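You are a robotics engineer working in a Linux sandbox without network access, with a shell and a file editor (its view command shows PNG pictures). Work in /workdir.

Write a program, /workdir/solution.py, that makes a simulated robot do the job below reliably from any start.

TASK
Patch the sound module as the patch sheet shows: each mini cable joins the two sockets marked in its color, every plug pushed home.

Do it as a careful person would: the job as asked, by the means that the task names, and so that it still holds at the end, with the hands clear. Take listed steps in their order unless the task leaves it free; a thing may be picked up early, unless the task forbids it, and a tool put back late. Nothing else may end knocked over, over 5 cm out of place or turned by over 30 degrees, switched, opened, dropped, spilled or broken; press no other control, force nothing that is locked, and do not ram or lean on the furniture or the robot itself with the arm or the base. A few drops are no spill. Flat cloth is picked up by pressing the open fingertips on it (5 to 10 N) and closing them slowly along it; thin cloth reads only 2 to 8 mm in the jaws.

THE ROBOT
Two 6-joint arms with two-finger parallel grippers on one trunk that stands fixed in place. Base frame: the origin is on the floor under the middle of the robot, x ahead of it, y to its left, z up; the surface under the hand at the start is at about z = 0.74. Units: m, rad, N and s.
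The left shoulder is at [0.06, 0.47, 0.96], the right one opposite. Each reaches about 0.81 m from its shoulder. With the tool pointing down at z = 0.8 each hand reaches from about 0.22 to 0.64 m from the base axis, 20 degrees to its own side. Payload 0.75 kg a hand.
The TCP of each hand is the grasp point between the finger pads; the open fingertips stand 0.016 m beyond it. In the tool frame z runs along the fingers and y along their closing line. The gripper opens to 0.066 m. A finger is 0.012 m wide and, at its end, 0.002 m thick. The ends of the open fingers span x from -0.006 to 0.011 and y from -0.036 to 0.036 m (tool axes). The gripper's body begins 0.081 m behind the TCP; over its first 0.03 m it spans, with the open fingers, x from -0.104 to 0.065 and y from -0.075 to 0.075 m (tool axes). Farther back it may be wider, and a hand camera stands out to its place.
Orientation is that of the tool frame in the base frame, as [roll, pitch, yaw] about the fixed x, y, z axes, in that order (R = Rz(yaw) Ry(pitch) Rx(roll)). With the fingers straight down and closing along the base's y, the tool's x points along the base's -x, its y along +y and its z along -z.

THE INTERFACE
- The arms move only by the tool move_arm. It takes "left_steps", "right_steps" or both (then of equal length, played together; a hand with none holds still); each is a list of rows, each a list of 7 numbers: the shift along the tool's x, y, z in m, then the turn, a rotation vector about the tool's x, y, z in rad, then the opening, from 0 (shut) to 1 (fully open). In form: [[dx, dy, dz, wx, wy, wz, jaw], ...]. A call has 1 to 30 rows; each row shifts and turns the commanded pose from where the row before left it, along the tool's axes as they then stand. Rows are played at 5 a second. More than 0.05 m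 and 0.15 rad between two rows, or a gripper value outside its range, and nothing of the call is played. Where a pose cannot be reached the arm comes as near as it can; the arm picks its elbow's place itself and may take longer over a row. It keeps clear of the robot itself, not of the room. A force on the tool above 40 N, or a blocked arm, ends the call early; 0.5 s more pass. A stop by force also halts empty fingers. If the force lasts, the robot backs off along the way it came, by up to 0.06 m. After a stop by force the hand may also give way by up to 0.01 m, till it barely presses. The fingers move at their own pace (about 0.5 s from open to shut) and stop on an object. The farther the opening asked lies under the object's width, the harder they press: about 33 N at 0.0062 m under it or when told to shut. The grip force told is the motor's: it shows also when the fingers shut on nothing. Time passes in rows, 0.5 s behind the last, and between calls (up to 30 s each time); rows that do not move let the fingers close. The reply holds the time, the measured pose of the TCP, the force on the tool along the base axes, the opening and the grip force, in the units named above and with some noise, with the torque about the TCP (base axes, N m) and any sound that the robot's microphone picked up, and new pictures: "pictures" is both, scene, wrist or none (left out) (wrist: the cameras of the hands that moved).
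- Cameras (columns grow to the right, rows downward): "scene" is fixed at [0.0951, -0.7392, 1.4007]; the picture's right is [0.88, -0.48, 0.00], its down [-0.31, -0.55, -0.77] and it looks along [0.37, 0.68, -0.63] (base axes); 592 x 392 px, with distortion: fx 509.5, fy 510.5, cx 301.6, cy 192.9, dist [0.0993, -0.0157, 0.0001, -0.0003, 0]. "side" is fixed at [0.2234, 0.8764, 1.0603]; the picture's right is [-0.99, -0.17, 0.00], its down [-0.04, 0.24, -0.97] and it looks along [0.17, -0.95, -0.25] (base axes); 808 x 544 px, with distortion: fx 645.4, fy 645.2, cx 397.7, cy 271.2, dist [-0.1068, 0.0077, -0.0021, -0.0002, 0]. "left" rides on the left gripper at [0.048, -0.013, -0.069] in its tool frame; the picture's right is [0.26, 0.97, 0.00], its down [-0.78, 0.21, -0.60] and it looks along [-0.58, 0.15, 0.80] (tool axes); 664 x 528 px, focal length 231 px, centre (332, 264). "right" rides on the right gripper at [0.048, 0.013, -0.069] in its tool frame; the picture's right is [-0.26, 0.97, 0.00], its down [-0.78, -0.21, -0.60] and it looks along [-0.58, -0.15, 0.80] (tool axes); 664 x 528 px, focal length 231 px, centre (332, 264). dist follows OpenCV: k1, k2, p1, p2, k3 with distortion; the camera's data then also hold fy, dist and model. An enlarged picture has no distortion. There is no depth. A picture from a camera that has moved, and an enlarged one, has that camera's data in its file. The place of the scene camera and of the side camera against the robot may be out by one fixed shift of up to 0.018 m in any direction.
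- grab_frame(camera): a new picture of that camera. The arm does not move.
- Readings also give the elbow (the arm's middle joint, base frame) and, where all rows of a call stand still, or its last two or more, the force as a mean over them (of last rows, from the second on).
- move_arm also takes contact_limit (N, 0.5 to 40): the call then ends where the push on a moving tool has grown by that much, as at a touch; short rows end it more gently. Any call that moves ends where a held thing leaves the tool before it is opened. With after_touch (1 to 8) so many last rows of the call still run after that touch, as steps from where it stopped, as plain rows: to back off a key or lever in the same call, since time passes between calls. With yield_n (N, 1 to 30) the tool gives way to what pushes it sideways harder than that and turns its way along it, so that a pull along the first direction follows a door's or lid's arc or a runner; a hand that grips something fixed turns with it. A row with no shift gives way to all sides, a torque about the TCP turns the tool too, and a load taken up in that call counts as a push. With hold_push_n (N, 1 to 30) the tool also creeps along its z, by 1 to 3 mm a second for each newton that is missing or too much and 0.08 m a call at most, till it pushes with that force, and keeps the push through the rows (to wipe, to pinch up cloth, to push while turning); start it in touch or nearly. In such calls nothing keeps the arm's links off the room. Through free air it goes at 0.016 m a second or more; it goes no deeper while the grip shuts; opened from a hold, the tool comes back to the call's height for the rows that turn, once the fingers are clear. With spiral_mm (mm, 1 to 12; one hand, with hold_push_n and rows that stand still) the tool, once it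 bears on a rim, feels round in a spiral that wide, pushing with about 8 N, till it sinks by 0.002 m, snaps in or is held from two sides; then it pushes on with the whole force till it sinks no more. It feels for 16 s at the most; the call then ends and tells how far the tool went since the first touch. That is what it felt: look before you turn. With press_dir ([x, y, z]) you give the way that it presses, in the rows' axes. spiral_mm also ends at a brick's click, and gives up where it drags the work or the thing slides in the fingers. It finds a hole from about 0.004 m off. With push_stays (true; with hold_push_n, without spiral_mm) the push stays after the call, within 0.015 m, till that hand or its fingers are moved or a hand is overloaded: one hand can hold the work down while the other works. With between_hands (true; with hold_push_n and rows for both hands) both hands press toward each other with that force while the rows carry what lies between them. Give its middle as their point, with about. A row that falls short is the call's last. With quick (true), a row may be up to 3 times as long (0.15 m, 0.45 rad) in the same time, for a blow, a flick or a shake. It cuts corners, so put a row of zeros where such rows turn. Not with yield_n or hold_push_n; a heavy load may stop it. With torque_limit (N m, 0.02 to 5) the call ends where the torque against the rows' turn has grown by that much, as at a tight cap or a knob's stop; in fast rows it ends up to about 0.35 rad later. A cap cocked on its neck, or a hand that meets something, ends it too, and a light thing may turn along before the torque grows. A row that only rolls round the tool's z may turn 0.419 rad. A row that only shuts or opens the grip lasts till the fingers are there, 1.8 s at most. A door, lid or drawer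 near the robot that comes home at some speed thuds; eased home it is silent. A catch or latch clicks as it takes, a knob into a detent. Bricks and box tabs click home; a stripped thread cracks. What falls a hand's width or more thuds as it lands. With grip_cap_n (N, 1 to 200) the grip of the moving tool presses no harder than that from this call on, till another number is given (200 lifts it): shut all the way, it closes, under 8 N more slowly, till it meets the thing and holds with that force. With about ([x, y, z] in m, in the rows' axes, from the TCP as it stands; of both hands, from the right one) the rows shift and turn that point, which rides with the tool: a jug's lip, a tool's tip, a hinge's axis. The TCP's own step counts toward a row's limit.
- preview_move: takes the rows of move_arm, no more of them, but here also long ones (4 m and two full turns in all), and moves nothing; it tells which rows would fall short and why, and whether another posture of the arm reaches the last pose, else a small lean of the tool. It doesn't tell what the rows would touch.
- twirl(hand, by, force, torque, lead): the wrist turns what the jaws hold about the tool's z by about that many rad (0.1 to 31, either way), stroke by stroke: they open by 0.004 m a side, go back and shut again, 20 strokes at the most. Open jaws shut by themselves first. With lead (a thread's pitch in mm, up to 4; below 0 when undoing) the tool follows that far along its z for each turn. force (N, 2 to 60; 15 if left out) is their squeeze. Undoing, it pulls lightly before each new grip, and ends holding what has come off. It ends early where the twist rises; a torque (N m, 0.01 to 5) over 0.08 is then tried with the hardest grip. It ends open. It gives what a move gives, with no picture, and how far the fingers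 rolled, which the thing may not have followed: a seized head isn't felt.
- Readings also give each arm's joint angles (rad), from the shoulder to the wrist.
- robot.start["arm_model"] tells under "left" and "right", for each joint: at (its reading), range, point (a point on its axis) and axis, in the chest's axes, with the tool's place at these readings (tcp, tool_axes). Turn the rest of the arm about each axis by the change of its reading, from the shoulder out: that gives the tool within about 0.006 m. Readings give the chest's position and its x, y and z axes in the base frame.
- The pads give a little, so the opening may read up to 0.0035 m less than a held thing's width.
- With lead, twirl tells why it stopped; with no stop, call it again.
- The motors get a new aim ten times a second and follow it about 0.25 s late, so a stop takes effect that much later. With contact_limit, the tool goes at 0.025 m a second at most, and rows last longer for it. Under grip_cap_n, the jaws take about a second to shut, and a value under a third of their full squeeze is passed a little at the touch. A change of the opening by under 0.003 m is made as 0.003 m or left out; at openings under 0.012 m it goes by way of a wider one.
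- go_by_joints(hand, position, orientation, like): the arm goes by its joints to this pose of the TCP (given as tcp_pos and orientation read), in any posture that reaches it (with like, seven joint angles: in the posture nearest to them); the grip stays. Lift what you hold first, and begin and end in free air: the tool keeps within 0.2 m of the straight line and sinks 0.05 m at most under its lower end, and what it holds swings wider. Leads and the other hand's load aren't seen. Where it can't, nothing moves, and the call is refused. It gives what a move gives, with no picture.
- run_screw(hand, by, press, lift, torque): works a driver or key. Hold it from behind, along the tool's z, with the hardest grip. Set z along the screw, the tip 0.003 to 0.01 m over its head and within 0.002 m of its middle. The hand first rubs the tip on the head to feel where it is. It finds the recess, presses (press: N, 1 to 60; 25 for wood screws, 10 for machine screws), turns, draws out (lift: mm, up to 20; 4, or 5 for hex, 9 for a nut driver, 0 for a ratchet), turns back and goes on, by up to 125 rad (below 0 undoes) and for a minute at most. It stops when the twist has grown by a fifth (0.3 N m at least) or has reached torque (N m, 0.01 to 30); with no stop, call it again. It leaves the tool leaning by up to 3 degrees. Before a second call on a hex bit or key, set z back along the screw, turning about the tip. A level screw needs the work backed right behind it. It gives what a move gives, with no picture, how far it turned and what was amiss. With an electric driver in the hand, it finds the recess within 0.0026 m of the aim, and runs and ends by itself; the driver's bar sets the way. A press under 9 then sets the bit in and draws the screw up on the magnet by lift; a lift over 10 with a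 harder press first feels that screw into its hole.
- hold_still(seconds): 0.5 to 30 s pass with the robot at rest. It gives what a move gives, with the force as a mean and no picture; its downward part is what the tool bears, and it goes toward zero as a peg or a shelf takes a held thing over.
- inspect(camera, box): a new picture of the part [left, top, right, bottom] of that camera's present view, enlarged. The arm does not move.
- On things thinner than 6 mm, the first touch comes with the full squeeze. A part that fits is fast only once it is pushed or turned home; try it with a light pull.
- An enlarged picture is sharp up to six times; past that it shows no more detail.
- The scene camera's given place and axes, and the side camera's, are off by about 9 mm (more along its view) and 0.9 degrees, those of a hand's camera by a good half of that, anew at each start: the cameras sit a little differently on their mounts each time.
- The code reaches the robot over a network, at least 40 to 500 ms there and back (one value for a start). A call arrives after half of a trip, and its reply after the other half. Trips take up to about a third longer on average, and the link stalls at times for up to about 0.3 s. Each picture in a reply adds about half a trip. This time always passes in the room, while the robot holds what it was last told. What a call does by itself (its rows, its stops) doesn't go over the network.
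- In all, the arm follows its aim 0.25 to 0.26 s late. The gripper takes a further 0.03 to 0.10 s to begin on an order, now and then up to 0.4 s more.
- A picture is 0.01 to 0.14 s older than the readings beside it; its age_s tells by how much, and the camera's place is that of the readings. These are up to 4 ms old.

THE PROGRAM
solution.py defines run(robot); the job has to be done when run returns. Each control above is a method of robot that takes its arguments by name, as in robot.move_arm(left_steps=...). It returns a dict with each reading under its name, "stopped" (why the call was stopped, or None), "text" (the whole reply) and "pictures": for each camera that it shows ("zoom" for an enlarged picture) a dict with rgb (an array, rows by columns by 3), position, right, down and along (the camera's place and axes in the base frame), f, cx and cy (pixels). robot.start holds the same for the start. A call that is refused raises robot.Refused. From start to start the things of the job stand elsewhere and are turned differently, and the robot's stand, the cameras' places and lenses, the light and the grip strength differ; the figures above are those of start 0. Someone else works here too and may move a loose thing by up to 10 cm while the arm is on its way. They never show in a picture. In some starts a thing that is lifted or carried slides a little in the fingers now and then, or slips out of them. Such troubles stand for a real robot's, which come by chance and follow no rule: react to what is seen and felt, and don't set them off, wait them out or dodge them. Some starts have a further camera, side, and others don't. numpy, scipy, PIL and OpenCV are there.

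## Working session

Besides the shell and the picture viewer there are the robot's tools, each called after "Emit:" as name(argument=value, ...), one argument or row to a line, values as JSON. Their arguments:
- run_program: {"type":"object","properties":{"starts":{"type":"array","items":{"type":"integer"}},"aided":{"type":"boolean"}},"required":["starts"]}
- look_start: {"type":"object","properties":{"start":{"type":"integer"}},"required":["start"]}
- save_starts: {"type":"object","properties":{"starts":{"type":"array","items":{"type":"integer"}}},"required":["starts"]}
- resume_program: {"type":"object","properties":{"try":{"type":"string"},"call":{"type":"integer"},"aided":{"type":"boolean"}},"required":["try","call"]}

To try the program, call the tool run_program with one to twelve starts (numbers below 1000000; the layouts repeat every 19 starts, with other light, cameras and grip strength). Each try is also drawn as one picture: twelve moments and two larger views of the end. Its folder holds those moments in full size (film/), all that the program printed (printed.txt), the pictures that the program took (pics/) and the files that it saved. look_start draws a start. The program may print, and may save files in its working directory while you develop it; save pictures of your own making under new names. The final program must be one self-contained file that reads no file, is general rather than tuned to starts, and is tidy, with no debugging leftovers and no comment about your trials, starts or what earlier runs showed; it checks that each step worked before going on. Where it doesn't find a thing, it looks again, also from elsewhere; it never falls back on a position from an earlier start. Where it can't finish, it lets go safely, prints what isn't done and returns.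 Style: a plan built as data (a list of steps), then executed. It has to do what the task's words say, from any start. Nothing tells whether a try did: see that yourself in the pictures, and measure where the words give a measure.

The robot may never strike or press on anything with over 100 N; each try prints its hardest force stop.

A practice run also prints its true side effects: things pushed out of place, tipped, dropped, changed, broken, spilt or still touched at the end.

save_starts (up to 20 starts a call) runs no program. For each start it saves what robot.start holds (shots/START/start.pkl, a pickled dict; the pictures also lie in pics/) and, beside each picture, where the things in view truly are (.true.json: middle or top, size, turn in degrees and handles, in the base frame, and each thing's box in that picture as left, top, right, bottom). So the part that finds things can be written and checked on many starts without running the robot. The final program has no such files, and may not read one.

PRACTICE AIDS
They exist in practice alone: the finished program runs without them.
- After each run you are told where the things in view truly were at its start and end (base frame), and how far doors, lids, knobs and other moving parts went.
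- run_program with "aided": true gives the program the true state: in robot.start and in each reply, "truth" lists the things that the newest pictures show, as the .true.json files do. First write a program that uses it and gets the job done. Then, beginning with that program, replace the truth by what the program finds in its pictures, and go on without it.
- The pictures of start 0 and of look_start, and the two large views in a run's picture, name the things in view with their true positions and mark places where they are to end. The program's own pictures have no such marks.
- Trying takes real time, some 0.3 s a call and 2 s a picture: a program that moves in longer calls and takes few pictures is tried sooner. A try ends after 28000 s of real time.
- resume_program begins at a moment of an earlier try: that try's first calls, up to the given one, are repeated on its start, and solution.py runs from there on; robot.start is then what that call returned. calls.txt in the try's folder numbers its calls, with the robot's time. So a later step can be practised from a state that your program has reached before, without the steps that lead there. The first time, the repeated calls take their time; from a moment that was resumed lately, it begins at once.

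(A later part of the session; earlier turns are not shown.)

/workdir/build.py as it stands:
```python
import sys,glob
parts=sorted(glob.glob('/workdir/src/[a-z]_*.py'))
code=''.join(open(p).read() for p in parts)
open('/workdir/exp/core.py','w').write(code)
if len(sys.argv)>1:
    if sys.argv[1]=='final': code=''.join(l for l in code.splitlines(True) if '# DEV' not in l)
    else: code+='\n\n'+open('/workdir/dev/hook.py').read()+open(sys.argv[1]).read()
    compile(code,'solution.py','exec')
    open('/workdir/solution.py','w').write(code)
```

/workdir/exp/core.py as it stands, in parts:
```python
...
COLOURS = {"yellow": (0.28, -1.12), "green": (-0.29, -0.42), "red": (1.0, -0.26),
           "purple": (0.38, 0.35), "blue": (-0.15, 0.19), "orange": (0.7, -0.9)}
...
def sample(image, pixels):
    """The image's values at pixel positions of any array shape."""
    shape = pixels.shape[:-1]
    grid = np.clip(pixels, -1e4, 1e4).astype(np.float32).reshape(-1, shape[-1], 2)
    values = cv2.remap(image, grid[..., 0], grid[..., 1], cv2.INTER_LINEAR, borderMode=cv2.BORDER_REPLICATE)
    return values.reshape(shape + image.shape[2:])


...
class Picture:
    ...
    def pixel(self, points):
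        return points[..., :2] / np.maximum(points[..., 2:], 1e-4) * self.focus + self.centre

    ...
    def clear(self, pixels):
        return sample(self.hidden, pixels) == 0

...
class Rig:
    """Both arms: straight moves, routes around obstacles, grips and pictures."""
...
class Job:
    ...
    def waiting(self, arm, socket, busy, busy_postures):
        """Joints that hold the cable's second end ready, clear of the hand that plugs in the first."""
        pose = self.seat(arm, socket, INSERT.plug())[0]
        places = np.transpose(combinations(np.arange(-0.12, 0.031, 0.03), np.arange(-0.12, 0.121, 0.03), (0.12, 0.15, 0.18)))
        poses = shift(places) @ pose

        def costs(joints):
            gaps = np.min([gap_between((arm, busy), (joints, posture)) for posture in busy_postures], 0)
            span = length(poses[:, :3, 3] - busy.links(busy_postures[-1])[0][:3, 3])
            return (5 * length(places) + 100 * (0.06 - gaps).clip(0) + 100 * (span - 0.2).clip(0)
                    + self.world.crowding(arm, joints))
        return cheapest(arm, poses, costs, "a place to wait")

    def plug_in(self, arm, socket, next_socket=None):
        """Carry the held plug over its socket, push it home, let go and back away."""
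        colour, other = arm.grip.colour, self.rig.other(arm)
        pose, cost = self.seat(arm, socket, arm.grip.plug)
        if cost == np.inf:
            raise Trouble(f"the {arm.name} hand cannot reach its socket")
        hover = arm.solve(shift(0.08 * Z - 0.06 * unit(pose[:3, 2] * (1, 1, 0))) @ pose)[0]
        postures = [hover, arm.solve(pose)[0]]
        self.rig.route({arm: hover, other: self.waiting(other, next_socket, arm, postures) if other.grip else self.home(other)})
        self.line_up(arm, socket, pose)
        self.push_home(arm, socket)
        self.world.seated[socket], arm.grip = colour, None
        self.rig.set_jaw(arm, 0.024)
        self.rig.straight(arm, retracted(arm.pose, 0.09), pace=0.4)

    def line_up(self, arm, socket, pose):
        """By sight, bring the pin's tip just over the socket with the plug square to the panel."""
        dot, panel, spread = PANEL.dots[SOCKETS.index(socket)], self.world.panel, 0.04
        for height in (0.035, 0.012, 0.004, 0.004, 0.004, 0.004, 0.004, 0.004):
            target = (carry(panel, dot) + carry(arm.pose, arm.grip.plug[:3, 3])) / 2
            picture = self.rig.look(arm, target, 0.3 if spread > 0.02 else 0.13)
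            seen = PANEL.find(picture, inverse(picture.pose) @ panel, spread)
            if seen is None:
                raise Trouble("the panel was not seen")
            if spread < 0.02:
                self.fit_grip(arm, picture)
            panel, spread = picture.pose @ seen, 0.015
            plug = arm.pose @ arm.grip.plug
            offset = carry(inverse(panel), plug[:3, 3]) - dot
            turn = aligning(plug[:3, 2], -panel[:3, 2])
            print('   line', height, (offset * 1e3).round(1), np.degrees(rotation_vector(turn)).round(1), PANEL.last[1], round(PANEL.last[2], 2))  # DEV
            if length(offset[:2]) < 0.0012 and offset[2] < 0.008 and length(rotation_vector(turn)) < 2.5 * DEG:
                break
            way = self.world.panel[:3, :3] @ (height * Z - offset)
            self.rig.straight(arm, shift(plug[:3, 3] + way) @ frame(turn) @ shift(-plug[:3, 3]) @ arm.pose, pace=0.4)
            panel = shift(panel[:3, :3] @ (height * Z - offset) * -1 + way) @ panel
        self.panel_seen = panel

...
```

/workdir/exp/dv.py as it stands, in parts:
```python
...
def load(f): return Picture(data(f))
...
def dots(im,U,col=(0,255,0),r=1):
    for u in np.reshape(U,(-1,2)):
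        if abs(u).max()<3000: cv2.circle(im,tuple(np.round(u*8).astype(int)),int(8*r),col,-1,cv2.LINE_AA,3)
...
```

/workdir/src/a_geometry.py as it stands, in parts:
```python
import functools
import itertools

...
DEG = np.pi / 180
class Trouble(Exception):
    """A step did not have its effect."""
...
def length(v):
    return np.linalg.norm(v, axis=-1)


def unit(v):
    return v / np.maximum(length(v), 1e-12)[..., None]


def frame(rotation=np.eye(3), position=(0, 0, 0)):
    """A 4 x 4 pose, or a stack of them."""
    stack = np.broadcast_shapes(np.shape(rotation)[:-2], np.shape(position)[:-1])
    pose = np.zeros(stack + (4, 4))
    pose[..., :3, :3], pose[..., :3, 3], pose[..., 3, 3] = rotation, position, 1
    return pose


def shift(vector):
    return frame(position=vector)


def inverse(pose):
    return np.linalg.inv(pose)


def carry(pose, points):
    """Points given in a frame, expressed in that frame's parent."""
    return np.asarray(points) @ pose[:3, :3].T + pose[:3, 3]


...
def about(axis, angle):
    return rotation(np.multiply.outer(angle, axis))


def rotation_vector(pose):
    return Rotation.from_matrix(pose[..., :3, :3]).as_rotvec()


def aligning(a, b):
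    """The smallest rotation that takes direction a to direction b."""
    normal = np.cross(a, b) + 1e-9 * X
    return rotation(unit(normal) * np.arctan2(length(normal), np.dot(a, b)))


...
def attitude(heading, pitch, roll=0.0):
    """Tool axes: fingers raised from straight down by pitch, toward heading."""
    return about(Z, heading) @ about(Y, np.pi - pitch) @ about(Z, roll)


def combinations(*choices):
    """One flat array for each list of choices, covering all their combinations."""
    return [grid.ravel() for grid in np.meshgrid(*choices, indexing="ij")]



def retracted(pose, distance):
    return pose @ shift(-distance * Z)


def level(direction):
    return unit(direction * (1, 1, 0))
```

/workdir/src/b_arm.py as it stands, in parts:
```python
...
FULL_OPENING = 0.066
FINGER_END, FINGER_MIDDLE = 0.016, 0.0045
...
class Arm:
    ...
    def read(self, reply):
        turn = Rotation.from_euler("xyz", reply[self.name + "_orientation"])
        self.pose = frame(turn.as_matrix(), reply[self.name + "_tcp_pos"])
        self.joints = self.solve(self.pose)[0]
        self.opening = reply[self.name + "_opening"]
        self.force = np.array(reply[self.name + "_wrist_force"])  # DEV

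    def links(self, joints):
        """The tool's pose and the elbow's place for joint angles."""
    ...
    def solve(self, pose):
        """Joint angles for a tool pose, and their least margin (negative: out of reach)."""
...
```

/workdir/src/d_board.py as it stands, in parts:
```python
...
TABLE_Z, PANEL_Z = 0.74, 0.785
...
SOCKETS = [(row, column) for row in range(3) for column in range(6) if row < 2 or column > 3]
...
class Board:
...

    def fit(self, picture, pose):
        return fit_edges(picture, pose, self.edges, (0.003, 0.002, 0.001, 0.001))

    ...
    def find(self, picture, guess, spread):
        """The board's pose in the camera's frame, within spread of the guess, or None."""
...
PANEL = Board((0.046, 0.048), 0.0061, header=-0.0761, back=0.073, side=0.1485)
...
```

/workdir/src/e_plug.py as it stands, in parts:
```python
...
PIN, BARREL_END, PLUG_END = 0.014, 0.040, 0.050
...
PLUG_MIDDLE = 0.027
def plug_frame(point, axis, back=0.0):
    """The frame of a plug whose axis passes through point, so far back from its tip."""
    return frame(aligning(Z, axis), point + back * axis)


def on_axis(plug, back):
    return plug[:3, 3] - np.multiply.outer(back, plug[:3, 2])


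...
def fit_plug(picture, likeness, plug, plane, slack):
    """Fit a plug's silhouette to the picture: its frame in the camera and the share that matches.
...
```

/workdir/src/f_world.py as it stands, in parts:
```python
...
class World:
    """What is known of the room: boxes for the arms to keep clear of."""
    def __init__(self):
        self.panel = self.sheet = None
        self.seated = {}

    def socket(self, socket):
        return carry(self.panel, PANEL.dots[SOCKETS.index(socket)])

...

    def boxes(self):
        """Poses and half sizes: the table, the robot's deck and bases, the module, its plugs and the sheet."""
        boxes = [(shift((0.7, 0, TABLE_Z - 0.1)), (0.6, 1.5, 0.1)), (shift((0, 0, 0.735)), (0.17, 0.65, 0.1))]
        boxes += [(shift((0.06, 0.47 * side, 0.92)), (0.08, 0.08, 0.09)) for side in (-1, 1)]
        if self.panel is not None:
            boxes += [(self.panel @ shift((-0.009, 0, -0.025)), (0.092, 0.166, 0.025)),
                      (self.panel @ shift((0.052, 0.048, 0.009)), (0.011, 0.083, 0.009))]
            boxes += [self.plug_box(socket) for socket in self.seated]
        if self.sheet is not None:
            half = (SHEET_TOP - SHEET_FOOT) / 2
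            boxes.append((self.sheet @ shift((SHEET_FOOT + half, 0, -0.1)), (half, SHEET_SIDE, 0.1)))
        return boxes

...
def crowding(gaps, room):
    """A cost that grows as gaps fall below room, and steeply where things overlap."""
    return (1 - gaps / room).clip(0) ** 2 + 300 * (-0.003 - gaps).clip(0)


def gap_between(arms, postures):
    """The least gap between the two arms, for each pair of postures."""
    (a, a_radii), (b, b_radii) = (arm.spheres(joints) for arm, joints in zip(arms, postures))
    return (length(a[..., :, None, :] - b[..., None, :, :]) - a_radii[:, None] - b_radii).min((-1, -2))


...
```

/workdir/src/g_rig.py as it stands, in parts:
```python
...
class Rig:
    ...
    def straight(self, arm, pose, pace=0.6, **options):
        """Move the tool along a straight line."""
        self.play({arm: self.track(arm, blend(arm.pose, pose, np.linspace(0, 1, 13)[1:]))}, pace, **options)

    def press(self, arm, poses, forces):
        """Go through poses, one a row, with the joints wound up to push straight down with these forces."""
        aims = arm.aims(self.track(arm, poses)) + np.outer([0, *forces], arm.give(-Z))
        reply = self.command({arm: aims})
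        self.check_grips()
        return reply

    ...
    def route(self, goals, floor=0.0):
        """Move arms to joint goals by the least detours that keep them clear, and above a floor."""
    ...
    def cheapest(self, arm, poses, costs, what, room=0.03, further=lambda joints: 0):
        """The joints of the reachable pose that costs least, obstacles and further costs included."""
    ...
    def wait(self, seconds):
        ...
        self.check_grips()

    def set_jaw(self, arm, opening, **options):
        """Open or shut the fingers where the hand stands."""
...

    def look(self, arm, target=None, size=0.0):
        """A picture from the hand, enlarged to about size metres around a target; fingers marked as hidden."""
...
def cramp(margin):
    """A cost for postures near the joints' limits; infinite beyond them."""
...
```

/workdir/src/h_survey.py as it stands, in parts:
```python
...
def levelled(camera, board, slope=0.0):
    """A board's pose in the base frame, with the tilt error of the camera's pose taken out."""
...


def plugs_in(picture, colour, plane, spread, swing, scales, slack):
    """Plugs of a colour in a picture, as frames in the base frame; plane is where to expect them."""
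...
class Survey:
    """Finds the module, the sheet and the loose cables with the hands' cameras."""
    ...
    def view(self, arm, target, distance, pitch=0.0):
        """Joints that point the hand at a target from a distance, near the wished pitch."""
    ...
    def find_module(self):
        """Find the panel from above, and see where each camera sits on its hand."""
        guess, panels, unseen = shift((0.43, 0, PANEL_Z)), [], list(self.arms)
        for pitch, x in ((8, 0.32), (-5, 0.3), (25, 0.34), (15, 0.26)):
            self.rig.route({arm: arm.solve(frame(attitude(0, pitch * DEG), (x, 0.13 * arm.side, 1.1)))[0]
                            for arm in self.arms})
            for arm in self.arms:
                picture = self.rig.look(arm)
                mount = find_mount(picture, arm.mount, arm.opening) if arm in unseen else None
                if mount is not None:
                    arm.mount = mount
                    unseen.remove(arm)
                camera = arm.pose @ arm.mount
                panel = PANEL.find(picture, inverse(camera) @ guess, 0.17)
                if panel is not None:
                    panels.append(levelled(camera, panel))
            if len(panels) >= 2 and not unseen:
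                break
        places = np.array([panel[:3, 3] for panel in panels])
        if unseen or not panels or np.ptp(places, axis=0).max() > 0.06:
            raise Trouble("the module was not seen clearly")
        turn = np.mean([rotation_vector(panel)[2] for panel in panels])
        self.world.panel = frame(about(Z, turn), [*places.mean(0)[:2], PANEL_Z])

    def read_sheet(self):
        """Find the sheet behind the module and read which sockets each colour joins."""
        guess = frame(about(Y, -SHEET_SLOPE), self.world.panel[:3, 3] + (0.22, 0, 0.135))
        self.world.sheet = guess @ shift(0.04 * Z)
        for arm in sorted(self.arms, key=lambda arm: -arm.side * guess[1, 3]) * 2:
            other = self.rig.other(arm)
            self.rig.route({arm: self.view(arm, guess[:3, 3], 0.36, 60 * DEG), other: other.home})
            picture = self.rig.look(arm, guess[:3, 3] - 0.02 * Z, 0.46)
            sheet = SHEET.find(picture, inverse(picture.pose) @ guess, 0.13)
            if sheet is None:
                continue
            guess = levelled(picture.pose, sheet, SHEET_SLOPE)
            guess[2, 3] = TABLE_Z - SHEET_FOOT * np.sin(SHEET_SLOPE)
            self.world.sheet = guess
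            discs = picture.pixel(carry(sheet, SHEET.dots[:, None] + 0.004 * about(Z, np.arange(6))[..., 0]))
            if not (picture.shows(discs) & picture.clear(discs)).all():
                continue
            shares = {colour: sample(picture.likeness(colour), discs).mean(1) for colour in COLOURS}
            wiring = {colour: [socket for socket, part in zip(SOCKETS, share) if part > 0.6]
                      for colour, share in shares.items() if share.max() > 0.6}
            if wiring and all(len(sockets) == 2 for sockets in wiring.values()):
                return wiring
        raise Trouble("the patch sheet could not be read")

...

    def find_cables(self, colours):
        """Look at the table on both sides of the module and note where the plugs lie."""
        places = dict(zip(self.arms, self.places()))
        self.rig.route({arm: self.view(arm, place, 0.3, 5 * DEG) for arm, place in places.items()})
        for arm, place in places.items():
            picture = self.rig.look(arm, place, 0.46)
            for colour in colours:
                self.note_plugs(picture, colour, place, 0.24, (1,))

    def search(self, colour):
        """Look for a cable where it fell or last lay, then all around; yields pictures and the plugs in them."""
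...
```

View /workdir/v/a.png

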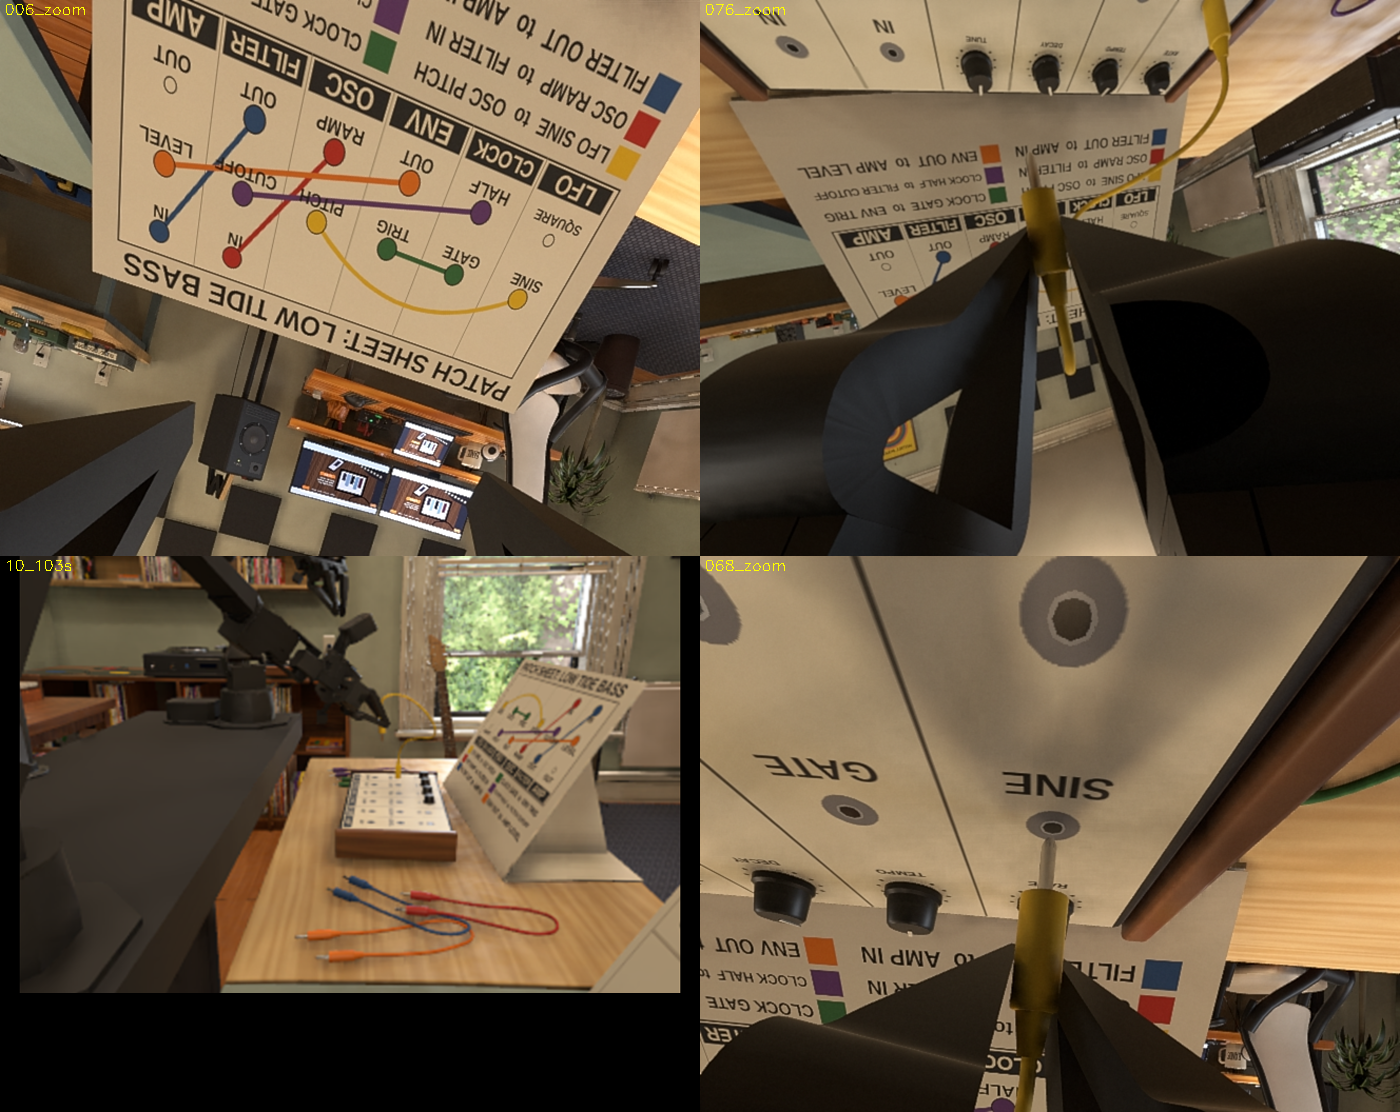

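```bash
cd /workdir && cat > src/i_hold.py <<'EOF'


# ------------------------------------------------------------- holding plugs

class Hold:
    """A way to hold a plug.

    angle is that between the fingers and the pin, which leans toward the camera; the fingers
    meet the axis so far back from the pin's tip, and so deep along their own length.
    """

    def __init__(self, angle, back, depth):
        self.angle, self.back = np.asarray(angle), back
        self.point = np.array([FINGER_MIDDLE, 0, FINGER_END - depth])

    def tool(self, plug, closing):
        """Tool poses that hold the plug so, with the fingers closing nearest to the given directions."""
        axis, angle = plug[:3, 2], self.angle[..., None]
        y = unit(closing - np.multiply.outer(closing @ axis, axis))
        z = axis * np.cos(angle) + np.cross(axis, y) * np.sin(angle)
        axes = np.stack(np.broadcast_arrays(np.cross(y, z), y, z), -1)
        return frame(axes, on_axis(plug, self.back) - axes @ self.point)

    def plug(self):
        """The plug's frame in the tool frame."""
        return plug_frame(self.point, about(Y, self.angle)[:, 2], self.back)


# Holds for plugging in; the flatter ones reach farther.
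INSERTS = [Hold(angle * DEG, 0.033, 0.011) for angle in (48, 52, 56)]
PICK_DEPTH, NARROW, LEAN = 0.0033, 0.024, 21 * DEG
HANGING_Z, HANGING_LENGTH = 1.0, 0.295


class Grip:
    """What a hand holds: a cable's colour and the plug's frame in the tool frame."""

    def __init__(self, colour, plug):
        self.colour, self.plug = colour, plug

    def fit_to_insert(self):
        """Whether the plug sits deep in the fingers, by the rear of its barrel, at a usable angle."""
        place, axis = carry(inverse(self.plug), INSERTS[0].point), self.plug[:3, 2]
        return (length(place[:2]) < 0.0055 and 0.026 < -place[2] < 0.041
                and 39 * DEG < np.arctan2(axis[0], axis[2]) < 64 * DEG and abs(axis[1]) < 0.35)


def leaned(plug, arm, back):
    """The plug as if leaning sideways: a hand set to that passes its top bracket beside the cable."""
    outward = level(plug[:3, 3] - arm.shoulder)
    return plug_frame(on_axis(plug, back), about(outward, LEAN * arm.side) @ plug[:3, 2], back)


def laid_flat(plug, back):
    return plug_frame(on_axis(plug, back), level(plug[:3, 2]), back)


def facing(plug):
    """A frame at the plug's middle with x along its pin and z toward the origin, as far as that goes."""
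    middle, x = on_axis(plug, PLUG_MIDDLE), plug[:3, 2]
    y = unit(np.cross(x, middle))
    return frame(np.transpose([x, y, np.cross(x, y)]), middle)


def fit_grip(arm, picture):
    """Measure in a picture how the plug sits in the fingers; tells whether it was seen."""
    tool, likeness = inverse(arm.mount), picture.likeness(arm.grip.colour)
    between = tool @ frame(about(X, np.pi / 2))
    best = 0.5
    for start in [arm.grip.plug @ shift(slide * Z) for slide in (0, -0.006, 0.006)]:
        plug, share = fit_plug(picture, likeness, tool @ start, between, (0.002, 0.2))
        if share > best:
            best, arm.grip.plug = share, arm.mount @ plug
        if share > 0.72:
            break
    g = arm.grip.plug; print('   grip', round(best, 2), (carry(inverse(g), INSERTS[0].point) * 1e3).round(1), np.degrees(np.arctan2(g[:2, 2], g[2, 2])).round(1))  # DEV
    return best > 0.5


class Handling:
    """Picks a cable up and passes its ends between the hands till both hold them fit to plug in."""

    def __init__(self, rig, survey):
        self.rig, self.survey, self.world, self.arms = rig, survey, rig.world, rig.arms

    def sight(self, arm, colour, plug, spread):
        """The plug that is expected about there, as the hand sees it now. Looks again, and wider."""
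        for spread in (spread, 0.06, 0.11):
            picture = self.rig.look(arm, on_axis(plug, PLUG_MIDDLE), 2 * spread + 0.06)
            plane = picture.pose @ facing(inverse(picture.pose) @ plug)
            scales = (0.64, 0.8, 1, 1.25, 1.55) if spread > 0.04 else (0.88, 1, 1.14)
            seen = plugs_in(picture, colour, plane, spread, 36 * DEG, scales, (spread, 0.2))
            if seen:
                return min(seen, key=lambda seen: length(seen[:3, 3] - plug[:3, 3]))
            print('   not seen', spread)  # DEV
            self.rig.wait(1)
        raise Trouble(f"the {colour} plug is not where it was expected")

    def grasp(self, arm, colour, plug, hold, shaped, distances, spread, tolerance, **closing):
        """Home in on a plug by sight, stopping short by the distances in turn, and shut the fingers.

        shaped turns the plug as it is seen into the plug that the hand is set to.
        """
        across = arm.pose[:3, 1]
        for distance in distances:
            plug, spread = self.sight(arm, colour, plug, spread), 0.025
            pose = hold.tool(shaped(plug), across)
            miss = inverse(arm.pose) @ pose
            offset = (carry(miss, hold.point) - hold.point) / tolerance
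            print('   grasp', distance, (offset * tolerance * 1e3).round(1), np.degrees(rotation_vector(miss)).round(1), plug[:3, 2].round(2), arm.force)  # DEV
            if length(offset) < 1 and length(rotation_vector(miss)) < 5 * DEG:
                break
            self.rig.straight(arm, retracted(pose, distance), pace=0.45)
        if length(offset) > 2.5:
            raise Trouble(f"the {colour} plug does not keep still")
        self.rig.set_jaw(arm, 0, **closing)
        print('   shut', round(arm.opening, 4), arm.force)  # DEV
        if not 0.006 < arm.opening < 0.0135:
            raise Trouble(f"the {arm.name} hand missed the {colour} plug")
        arm.grip = Grip(colour, hold.plug())

    def see_grip(self, arm):
        picture = self.rig.look(arm, carry(arm.pose, on_axis(arm.grip.plug, 0.022)), 0.06)
        return fit_grip(arm, picture)

    # ---- picking a cable off the table

    def pick_options(self, picture, plug):
        """For each hand its best way to pick a lying plug, as (cost, arm, plug, hold, pose)."""
        rolls, angles, backs = combinations(np.arange(-30, 31, 10) * DEG, np.arange(60, 121, 10) * DEG, (0.022, 0.027, 0.032))
        across = unit(np.cross(Z, plug[:3, 2]))
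        poses = Hold(angles, backs, PICK_DEPTH).tool(laid_flat(plug, PLUG_MIDDLE), about(plug[:3, 2], rolls) @ -across)
        along, aside = combinations(np.linspace(-0.009, 0.009, 13), np.r_[-0.015:-0.0065:0.001, 0.007:0.0155:0.001])
        under_fingers = on_axis(plug, backs[:, None] + along) + np.outer(aside, across) - 0.003 * Z
        cables = np.max([picture.likeness(colour) for colour in COLOURS], 0)
        clutter = (sample(cables, picture.pixel(carry(inverse(picture.pose), under_fingers))) > 0.6).mean(1)
        for arm in self.arms:
            joints, margin = arm.solve(poses)
            costs = (6 * rolls ** 2 + 3 * (angles - np.pi / 2) ** 2 + 30 * abs(backs - PLUG_MIDDLE) + 15 * clutter
                     + crowding(self.world.gaps(arm, joints, NARROW)[:, 1:], 0.025).sum(1)
                     + cramp(np.minimum(margin, arm.solve(retracted(poses, 0.07))[1])) + length(plug[:3, 3] - arm.shoulder))
            best = costs.argmin()
            yield costs[best], arm, plug, Hold(angles[best], backs[best], PICK_DEPTH), poses[best]

    def pick(self, colour):
        """Find the cable, pick it up by one of its plugs and lift it till the other one hangs free."""
        for picture, plugs in self.survey.search(colour):
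            options = [option for plug in plugs for option in self.pick_options(picture, plug)]
            cost, arm, plug, hold, pose = min(options, key=lambda option: option[0])
            print('   pick', [round(o[0], 2) for o in options], arm.name, plug[:3, 3].round(3), np.degrees(hold.angle), hold.back)  # DEV
            if cost < 12:
                break
        else:
            raise Trouble(f"no {colour} plug was found within reach")
        other = self.rig.other(arm)
        arm.jaw = NARROW / FULL_OPENING
        self.rig.route({arm: arm.solve(retracted(pose, 0.06))[0], other: other.home})
        self.grasp(arm, colour, plug, hold, lambda plug: laid_flat(plug, hold.back), (0.02, 0, 0, 0, 0), 0.025,
                   (0.004, 0.005, 0.0015), grip_cap_n=14)
        self.rig.straight(arm, shift(0.06 * Z) @ arm.pose, pace=0.35, grip_cap_n=200)
        self.lift(arm)

    def lift(self, arm):
        """Raise the held end, as nearly straight up as the arm can, till the cable hangs clear."""
        outward = level(arm.pose[:3, 3] - arm.shoulder)
        pitches, reaches = combinations(np.arange(0, 91, 10) * DEG, np.arange(-0.15, 0.151, 0.03))
        poses = frame(about(np.cross(outward, Z), pitches) @ arm.pose[:3, :3],
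                      (*arm.pose[:2, 3], HANGING_Z + 0.26) + np.outer(reaches, outward))
        self.rig.route({arm: self.rig.cheapest(arm, poses, pitches + 15 * abs(reaches), "up")})

    # ---- taking the hanging end

    def presenting(self, arm, hanging):
        """Joints that hold the cable's end so that its other plug hangs at a place."""
        turns, pitches, rolls = combinations(np.arange(-100, -19, 10) * DEG * arm.side, np.arange(40, 101, 10) * DEG,
                                             np.arange(-165, 166, 15) * DEG)
        axes = attitude(turns, pitches, rolls)
        leaving = axes @ -arm.grip.plug[:3, 2]
        cable_end = hanging + np.outer(HANGING_LENGTH - 0.035 * leaving[:, 2], Z) - 0.045 * leaving * (1, 1, 0)
        poses = frame(axes, cable_end - axes @ on_axis(arm.grip.plug, PLUG_END))
        costs = 4 * (leaving[:, 2] - 0.15).clip(0) + abs(turns + 65 * DEG * arm.side) + abs(pitches - 70 * DEG)
        return self.rig.cheapest(arm, poses, costs, "the middle", further=lambda joints: 0.5 * abs(joints - arm.joints).max(1))

    def approach(self, arm, plug, hold, distance):
        """Joints that stand a distance short of holding a hanging plug, on the arm's own side of it."""
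        turns = np.arange(-40, 41, 10) * DEG
        closing = about(Z, turns) @ np.cross(Z, level(plug[:3, 3] - arm.shoulder))
        poses = retracted(hold.tool(leaned(plug, arm, hold.back), closing), distance)
        return self.rig.cheapest(arm, poses, abs(turns), "the hanging plug")

    def take_hanging(self, holds):
        """Let the cable hang from one hand, and take its free end with the other in its given hold."""
        taker, holder = sorted(self.arms, key=lambda arm: (bool(arm.grip), bool(arm.grip) and arm.grip.fit_to_insert()))
        place, hold = np.array([0.31, 0.02 * holder.side, HANGING_Z]), holds[taker]
        plug, goal = plug_frame(place, -Z, PLUG_MIDDLE), self.presenting(holder, place)
        ready = self.approach(taker, plug, hold, 0.12)
        if taker.grip:
            self.rig.straight(holder, shift(0.04 * Z) @ retracted(holder.pose, 0.03))
            self.rig.route({holder: goal, taker: self.approach(taker, shift(0.04 * Z) @ plug, hold, 0.01)})
            taker.grip = None
            self.rig.set_jaw(taker, FULL_OPENING)
            self.rig.straight(taker, taker.links(ready)[0])
        else:
            taker.jaw = 1.0
            self.rig.route({holder: goal, taker: ready}, floor=HANGING_Z + 0.24)
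        self.rig.wait(2)
        self.grasp(taker, holder.grip.colour, plug, hold, lambda plug: leaned(plug, taker, hold.back),
                   (0.03,) + (0,) * 8, 0.07, (0.0022, 0.0055, 0.0022))
        if not (self.see_grip(taker) and taker.grip.fit_to_insert()):
            raise Trouble(f"the {taker.grip.colour} plug sits badly in the {taker.name} hand")

    def lay_down(self):
        """Let go of a held cable, low over the table beside the module."""
        for arm in sorted(self.arms, key=lambda arm: arm.pose[2, 3]):
            if arm.grip and not self.rig.other(arm).grip and arm.grip.colour not in self.world.seated.values():
                self.lift(arm)
                place = self.survey.places()[arm.side < 0]
                for distance in (0.3, 0.04):
                    self.rig.route({arm: self.survey.view(arm, place, distance)})
            if arm.grip:
                self.rig.dropped[arm.grip.colour], arm.grip = arm.pose[:3, 3], None
                self.rig.set_jaw(arm, NARROW)
                self.rig.straight(arm, retracted(arm.pose, 0.06))
EOF
cat > src/j_socket.py <<'EOF'


# ---------------------------------------------------------------- plugging in

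End = collections.namedtuple("End", "arm socket hold")


class Patching:
    """Puts held plugs into their sockets, and takes seated ones out again."""

    def __init__(self, rig, handling):
        self.rig, self.handling, self.world, self.arms = rig, handling, rig.world, rig.arms
        self.panel_seen = None

    def seat(self, arm, socket, held):
        """The cost of the best tool pose that has a held plug home in a socket, and that pose."""
        headings, upright = np.arange(-110, 111, 5) * DEG, aligning(held[:3, 2], -Z)
        axes = about(Z, headings - np.arctan2(upright[1, 2], upright[0, 2])) @ upright
        poses = frame(axes, self.world.socket(socket) - PIN * Z - axes @ held[:3, 3])
        joints, margin = arm.solve(poses)
        margin = np.minimum(margin, arm.solve(shift(0.035 * Z) @ poses)[1])
        gaps = self.world.gaps(arm, joints, 0.02, self.world.boxes(but=socket))
        costs = (2 * crowding(gaps, 0.025).sum(1) + 3 * cramp(margin / 1.6)
                 + 0.5 * (headings - joints[:, 0]) ** 2 + 0.3 * headings ** 2)
        return costs.min(), poses[costs.argmin()]

    def share_out(self, sockets):
        """A cable's ends, the harder one first: the left socket goes to the left hand."""
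        ends = []
        for arm, socket in zip(self.arms, sorted(sockets, key=lambda socket: socket[::-1])):
            costs = [self.seat(arm, socket, hold.plug())[0] + 6 * hold.angle for hold in INSERTS]
            ends.append((min(costs), End(arm, socket, INSERTS[np.argmin(costs)])))
        return [end for cost, end in sorted(ends, key=lambda end: -end[0])]

    def waiting(self, end, busy, postures):
        """Joints that hold the cable's second end ready, clear of the postures of the busy hand."""
        places = np.transpose(combinations(np.arange(-0.12, 0.031, 0.03), np.arange(-0.12, 0.121, 0.03), (0.12, 0.15, 0.18)))
        poses = shift(places) @ self.seat(end.arm, end.socket, end.hold.plug())[1]
        span = length(poses[:, :3, 3] - busy.links(postures[-1])[0][:3, 3])

        def nearness(joints):
            gaps = np.min([gap_between((end.arm, busy), (joints, posture)) for posture in postures], 0)
            return 100 * (0.06 - gaps).clip(0)

        return self.rig.cheapest(end.arm, poses, 5 * length(places) + 100 * (span - 0.2).clip(0), "a place to wait", further=nearness)

    def hover(self, end, held, other_end):
        """Bring a hand over its socket, with the panel in view, and the other one out of its way."""
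        arm, other = end.arm, other_end.arm
        cost, pose = self.seat(arm, end.socket, held)
        if cost == np.inf:
            raise Trouble(f"the {arm.name} hand cannot reach its socket")
        over = arm.solve(shift(0.08 * Z - 0.06 * level(pose[:3, 2])) @ pose)[0]
        aside = self.waiting(other_end, arm, (over, arm.solve(pose)[0])) if other.grip else other.home
        self.rig.route({arm: over, other: aside})

    def see_panel(self, arm, socket):
        """Find the panel afresh in a wide picture; notices when the module has been moved."""
        for spread in (0.05, 0.15):
            picture = self.rig.look(arm, self.world.socket(socket) + 0.02 * Z, 0.3 + spread)
            seen = PANEL.find(picture, inverse(picture.pose) @ self.world.panel, spread)
            if seen is not None:
                self.panel_seen = picture.pose @ seen
                print('   panel', ((self.panel_seen - self.world.panel)[:3, 3] * 1e3).round(1), PANEL.last[1], round(PANEL.last[2], 2))  # DEV
                if length(carry(self.panel_seen, PANEL.dot(socket)) - self.world.socket(socket)) < 0.04:
                    return
                self.world.place_panel([levelled(picture.pose, seen)])
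                raise Trouble("the module has moved")
        raise Trouble("the panel was not seen")

    def pin(self, arm, socket):
        """The held plug's frame relative to its socket, as the panel was last seen."""
        return inverse(self.panel_seen @ shift(PANEL.dot(socket))) @ arm.pose @ arm.grip.plug

    def see_pin(self, arm, socket):
        """The same from a new picture of the plug and the panel."""
        target = (carry(self.panel_seen, PANEL.dot(socket)) + carry(arm.pose, arm.grip.plug[:3, 3])) / 2
        for size, spread in ((0.14, 0.015), (0.3, 0.02)):
            picture = self.rig.look(arm, target, size)
            seen = PANEL.find(picture, inverse(picture.pose) @ self.panel_seen, spread)
            if seen is not None:
                self.panel_seen = picture.pose @ seen
                fit_grip(arm, picture)
                p = self.pin(arm, socket); print('   pin', (p[:3, 3] * 1e3).round(1), np.degrees(p[:2, 2]).round(1), PANEL.last[1], round(PANEL.last[2], 2), arm.force)  # DEV
                return self.pin(arm, socket)
        raise Trouble("the panel was lost from sight")

    def shifted(self, arm, ways):
        """The tool's pose, shifted along the panel's axes."""
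        return shift(np.asarray(ways) @ self.world.panel[:3, :3].T) @ arm.pose

    def line_up(self, arm, socket):
        """By sight, bring the pin's tip just over the socket with the plug square to the panel."""
        pin = self.pin(arm, socket)
        for height in (0.03, 0.01) + (0.003,) * 6:
            tip = carry(arm.pose, arm.grip.plug[:3, 3])
            turn = aligning(arm.pose[:3, :3] @ arm.grip.plug[:3, 2], -self.panel_seen[:3, 2])
            pose = shift(tip) @ frame(turn) @ shift(-tip) @ arm.pose
            way = height * Z - pin[:3, 3]
            self.rig.straight(arm, shift(self.world.panel[:3, :3] @ way) @ pose, pace=0.4)
            self.panel_seen = shift((self.world.panel - self.panel_seen)[:3, :3] @ way) @ self.panel_seen
            pin = self.see_pin(arm, socket)
            if not arm.grip.fit_to_insert():
                raise Trouble(f"the {arm.grip.colour} plug has shifted in the {arm.name} hand")
            if length(pin[:2, 3]) < 0.0011 and pin[2, 3] < 0.006 and length(pin[:2, 2]) < 3 * DEG:
                break
        return pin

    def enter(self, arm, socket, pin):
        """Lower the pin into the socket; where it lands on the rim, feel round for the hole."""
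        ways = np.outer((0.5, 1, 1), -pin[:3, 3]) - np.outer((0, 0.002, 0.006), Z)
        self.rig.press(arm, self.shifted(arm, ways), (0, 0, 0))
        for radius in (0.0012, 0.0025, None):
            pin = self.see_pin(arm, socket)
            if pin[2, 3] < -0.002 and length(pin[:2, 3]) < 0.002:
                return pin
            if radius is None or length(pin[:2, 3]) > 0.008:
                raise Trouble(f"the {arm.grip.colour} plug did not find its socket")
            circle = radius * about(Z, np.arange(9) * np.pi / 4)[..., 0]
            self.rig.press(arm, self.shifted(arm, [0 * X, *circle, 0 * X] - pin[:3, 3] - 0.001 * Z), [4] * 11)

    def push_home(self, arm, socket, pin):
        """Push the entered plug till it snaps in; the second push is harder."""
        for force in (30, 38):
            ways = np.outer((0.4, 0.8, 1, 1, 1, 1, 1), -(PIN + pin[2, 3]) * Z)
            reply = self.rig.press(arm, self.shifted(arm, ways), force * np.array([0.25, 0.6, 1, 1, 1, 0.5, 0]))
            print('   push', force, reply['stopped'], 'snap' in reply['text'], arm.force)  # DEV
            snapped = "snap" in reply["text"]
            pin = self.see_pin(arm, socket)
            if snapped or pin[2, 3] < 0.0007 - PIN:
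                return
        raise Trouble(f"the {arm.grip.colour} plug did not go home")

    def plug_in(self, end, other_end):
        """Carry the held plug over its socket, push it home, let go and back away."""
        arm, socket = end.arm, end.socket
        self.hover(end, arm.grip.plug, other_end)
        self.see_panel(arm, socket)
        self.push_home(arm, socket, self.enter(arm, socket, self.line_up(arm, socket)))
        self.world.seated[socket], arm.grip = arm.grip.colour, None
        self.rig.set_jaw(arm, NARROW)
        self.rig.straight(arm, retracted(arm.pose, 0.09), pace=0.4)

    def unplug(self, end, other_end):
        """Take a seated plug by its barrel and pull it straight out."""
        arm, socket, colour = end.arm, end.socket, self.world.seated[end.socket]
        arm.jaw = NARROW / FULL_OPENING
        self.hover(end, end.hold.plug(), other_end)
        self.see_panel(arm, socket)
        plug = self.panel_seen @ plug_frame(PANEL.dot(socket), -Z, PIN)
        self.handling.grasp(arm, colour, plug, end.hold, lambda seen: plug_frame(seen[:3, 3], plug[:3, 2]),
                            (0.04, 0.01, 0, 0, 0, 0), 0.025, (0.0022, 0.004, 0.0022))
        start = arm.pose[2, 3]
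        for force in (18, 27, 36):
            self.rig.press(arm, self.shifted(arm, np.outer((0.4, 0.8, 1, 1), PIN * Z)), -force * np.array([0.3, 0.7, 1, 1]))
            if arm.pose[2, 3] > start + PIN:
                del self.world.seated[socket]
                self.rig.straight(arm, shift(0.05 * Z) @ arm.pose)
                self.handling.see_grip(arm)
                if not other_end.arm.grip:
                    self.handling.lift(arm)
                return
        arm.grip = None
        raise Trouble(f"the {colour} plug does not come out")
EOF
cat > src/k_job.py <<'EOF'


# -------------------------------------------------------------------- the job

Step = collections.namedtuple("Step", "subject action arguments", defaults=[()])
PATIENCE = 8


class Job:
    """Builds the plan from the present state of things, and anew after every trouble."""

    def __init__(self, robot):
        self.world = World()
        self.rig = Rig(robot, self.world)
        self.arms = self.rig.arms
        self.survey = Survey(self.rig)
        self.handling = Handling(self.rig, self.survey)
        self.patching = Patching(self.rig, self.handling)
        self.troubles = collections.Counter()

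    def cable_steps(self, colour):
        """The steps that are left for one cable."""
        ends = self.patching.share_out(self.world.wiring[colour])
        other_end = dict(zip(ends, ends[::-1]))
        loose = [end for end in ends if end.socket not in self.world.seated]
        holders = [arm for arm in self.arms if arm.grip and arm.grip.colour == colour]
        unready = [end for end in loose if not (end.arm in holders and end.arm.grip.fit_to_insert())]
        steps = []
        if len(loose) == 1 and unready:
            steps.append(Step(colour, self.patching.unplug, (other_end[loose[0]], loose[0])))
            loose = ends
        elif loose and not holders:
            steps.append(Step(colour, self.handling.pick, (colour,)))
        steps += [Step(colour, self.handling.take_hanging, ({end.arm: end.hold for end in ends},))] * len(unready)
        return steps + [Step(colour, self.patching.plug_in, (end, other_end[end])) for end in loose]

    def plan(self):
        """The steps that are left; what has given too much trouble is left out."""
        if not self.world.wiring:
            steps = [Step("survey", action) for action in (self.survey.find_module, self.survey.read_sheet, self.survey.find_cables)]
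        else:
            steps = [step for colour in self.world.wiring for step in self.cable_steps(colour)]
        return [step for step in steps if self.troubles[step.subject] < PATIENCE]

    def recover(self, subject):
        """Get the hands clear of whatever went wrong, and see what they still hold."""
        for arm in self.arms:
            if arm.grip:
                self.rig.set_jaw(arm, 0, grip_cap_n=200)
                if arm.pose[2, 3] < PANEL_Z + 0.08:
                    self.rig.straight(arm, shift(0.05 * Z) @ arm.pose, pace=0.4)
                self.handling.see_grip(arm)
            elif arm.jaw == 0 or arm.pose[2, 3] < PANEL_Z + 0.08:
                self.rig.set_jaw(arm, max(NARROW, arm.opening), grip_cap_n=200)
                self.rig.straight(arm, retracted(arm.pose, 0.06), pace=0.4)
        if self.troubles[subject] >= PATIENCE:
            self.handling.lay_down()

    def perform(self, steps):
        """Carry steps out till one goes wrong."""
        for step in steps:
            try:
                step.action(*step.arguments)
            except (Trouble, self.rig.robot.Refused) as trouble:
                print(f"{step.subject}: {trouble}")
                self.troubles[step.subject] += 1
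                for _ in range(3):
                    with contextlib.suppress(Trouble, self.rig.robot.Refused):
                        return self.recover(step.subject)
                return

    def finish(self):
        """Let go of everything, park the hands and tell what is not done."""
        self.perform([Step("parking", self.handling.lay_down)])
        for arm in self.arms:
            arm.grip, arm.jaw = None, 1.0
        self.perform([Step("parking", self.rig.route, ({arm: arm.home for arm in self.arms},))])
        if not self.world.wiring:
            print("Not done: the module and its patch sheet could not be made out.")
        for colour, sockets in self.world.wiring.items():
            if not all(socket in self.world.seated for socket in sockets):
                print(f"Not done: the {colour} cable is not patched.")
EOF
cat > src/l_run.py <<'EOF'


def run(robot):
    job = Job(robot)
    while plan := job.plan():
        job.perform(plan)
    job.finish()
EOF
python3 - <<'EOF'
import re
def sub(p,a,b):
    s=open(p).read(); assert a in s,(p,a); open(p,'w').write(s.replace(a,b))
sub('src/a_geometry.py','import functools\n','import collections\nimport contextlib\nimport functools\n')
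sub('src/a_geometry.py','\n\n\n\ndef retracted','\n\n\ndef retracted')
sub('src/a_geometry.py','    return unit(direction * (1, 1, 0))\n','    return unit(direction * (1, 1, 0))\n\n')
sub('src/d_board.py','    def fit(self, picture, pose):','    def dot(self, socket):\n        return self.dots[SOCKETS.index(socket)]\n\n    def fit(self, picture, pose):')
sub('src/f_world.py','''        self.seated = {}
''','''        self.wiring = {}  # for each colour, the two sockets that it is to join
        self.seated = {}  # for each socket that has a plug, its colour

    def place_panel(self, sightings):
        turn = np.mean([rotation_vector(panel)[2] for panel in sightings])
        self.panel = frame(about(Z, turn), [*np.mean(sightings, 0)[:2, 3], PANEL_Z])
''')
sub('src/f_world.py','PANEL.dots[SOCKETS.index(socket)]','PANEL.dot(socket)')
sub('src/f_world.py','def boxes(self):','def boxes(self, but=None):')
sub('src/f_world.py','for socket in self.seated]','for socket in self.seated if socket != but]')
sub('src/h_survey.py','''        places = np.array([panel[:3, 3] for panel in panels])
        if unseen or not panels or np.ptp(places, axis=0).max() > 0.06:
            raise Trouble("the module was not seen clearly")
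        turn = np.mean([rotation_vector(panel)[2] for panel in panels])
        self.world.panel = frame(about(Z, turn), [*places.mean(0)[:2], PANEL_Z])
''','''        if unseen or not panels or np.ptp(panels, axis=0)[:3, 3].max() > 0.06:
            raise Trouble("the module was not seen clearly")
        self.world.place_panel(panels)
''')
sub('src/h_survey.py','                return wiring\n','                self.world.wiring = wiring\n                return\n')
sub('src/h_survey.py','def find_cables(self, colours):','def find_cables(self):')
sub('src/h_survey.py','for colour in colours:','for colour in self.world.wiring:')
EOF
cat > dev/hook.py <<'EOF'
import pickle, traceback, time, sys, os
np.set_printoptions(precision=4, suppress=True, linewidth=190)
import builtins
def print(*a, **k):
    with open('out.txt', 'a') as f: builtins.print(*a, file=f, **k)
def snapshot(job):
    return dict(world=dict(vars(job.world)), lying=dict(job.survey.lying), panel_seen=job.patching.panel_seen, dropped=dict(job.rig.dropped),
                arms=[{k: (dict(vars(v)) if k == 'grip' and v else v) for k, v in vars(a).items() if k != 'lens'} for a in job.arms])
class Spy:
    def __init__(s, robot, n=0, start=None):
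        s.r, s.n, s.job, s.start, s.Refused, s.t, s.cpu = robot, n, None, start or robot.start, robot.Refused, 0, 0
        pickle.dump(s.start, open('start.pkl', 'wb'))
    def __getattr__(s, name):
        def f(**kw):
            s.n += 1
            r = getattr(s.r, name)(**kw)
            if 'time' in r: s.t = r['time']
            if s.job:
                pickle.dump(dict(n=s.n, t=s.t, name=name, kw=kw, text=r['text'], truth=r.get('truth'), **snapshot(s.job)), open('log.pkl', 'ab'))
            if 'heard' in r['text']: print('   HEARD', s.n, r['text'][r['text'].index('heard'):][:60].split('\n')[0])
            if r.get('stopped'): print('   STOPPED', s.n, r['stopped'][:200])
            return r
        return f
def traced(obj, spy, names):
    for name in names:
        def wrap(f, name=name):
            def g(*a, **k):
                print(f'[{spy.n} t={spy.t:.0f} cpu={time.process_time():.0f}] {name}', *[(x.arm.name, x.socket, round(float(x.hold.angle) / DEG)) if isinstance(x, End) else x for x in a[:1] if isinstance(x, (str, End))])
                return f(*a, **k)
            return g
        if hasattr(obj, name): setattr(obj, name, wrap(getattr(obj, name)))
STEPS = ['pick', 'take_hanging', 'plug_in', 'unplug', 'recover', 'finish', 'lay_down', 'check']
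def spied(spy):
    job = spy.job = Job(spy)
    for o in (job, job.handling, job.patching): traced(o, spy, STEPS)
    return job
def fresh(robot): return spied(Spy(robot))
def resumed(robot, run, n):
    d = '/workdir/runs/' + run + '/'
    job = spied(Spy(robot, n, pickle.load(open(d + 'start.pkl', 'rb'))))
    f = open(d + 'log.pkl', 'rb'); out = open('log.pkl', 'ab')
    while True:
        try: e = pickle.load(f)
        except EOFError: break
        if e['n'] > n: break
        pickle.dump(e, out)
    out.close()
    vars(job.world).update(e['world']); job.survey.lying = e['lying']; job.patching.panel_seen = e['panel_seen']
    for a, v in zip(job.arms, e['arms']):
        vars(a).update(v)
        if a.grip: a.grip = Grip(**a.grip)
        if 'left_tcp_pos' in robot.start: a.read(robot.start)
    return job
def tb(): print(''.join(traceback.format_exception(sys.exc_info()[1], limit=-4))[-1200:])
EOF
cat > dev/d1.py <<'EOF'
def run(robot):
    job = fresh(robot)
    try:
        while (plan := job.plan()) and job.troubles.total() < 5:
            job.perform(plan)
        job.finish()
    except Exception: tb()
EOF
python3 build.py dev/d1.py && echo ok
```

```text
ok
```

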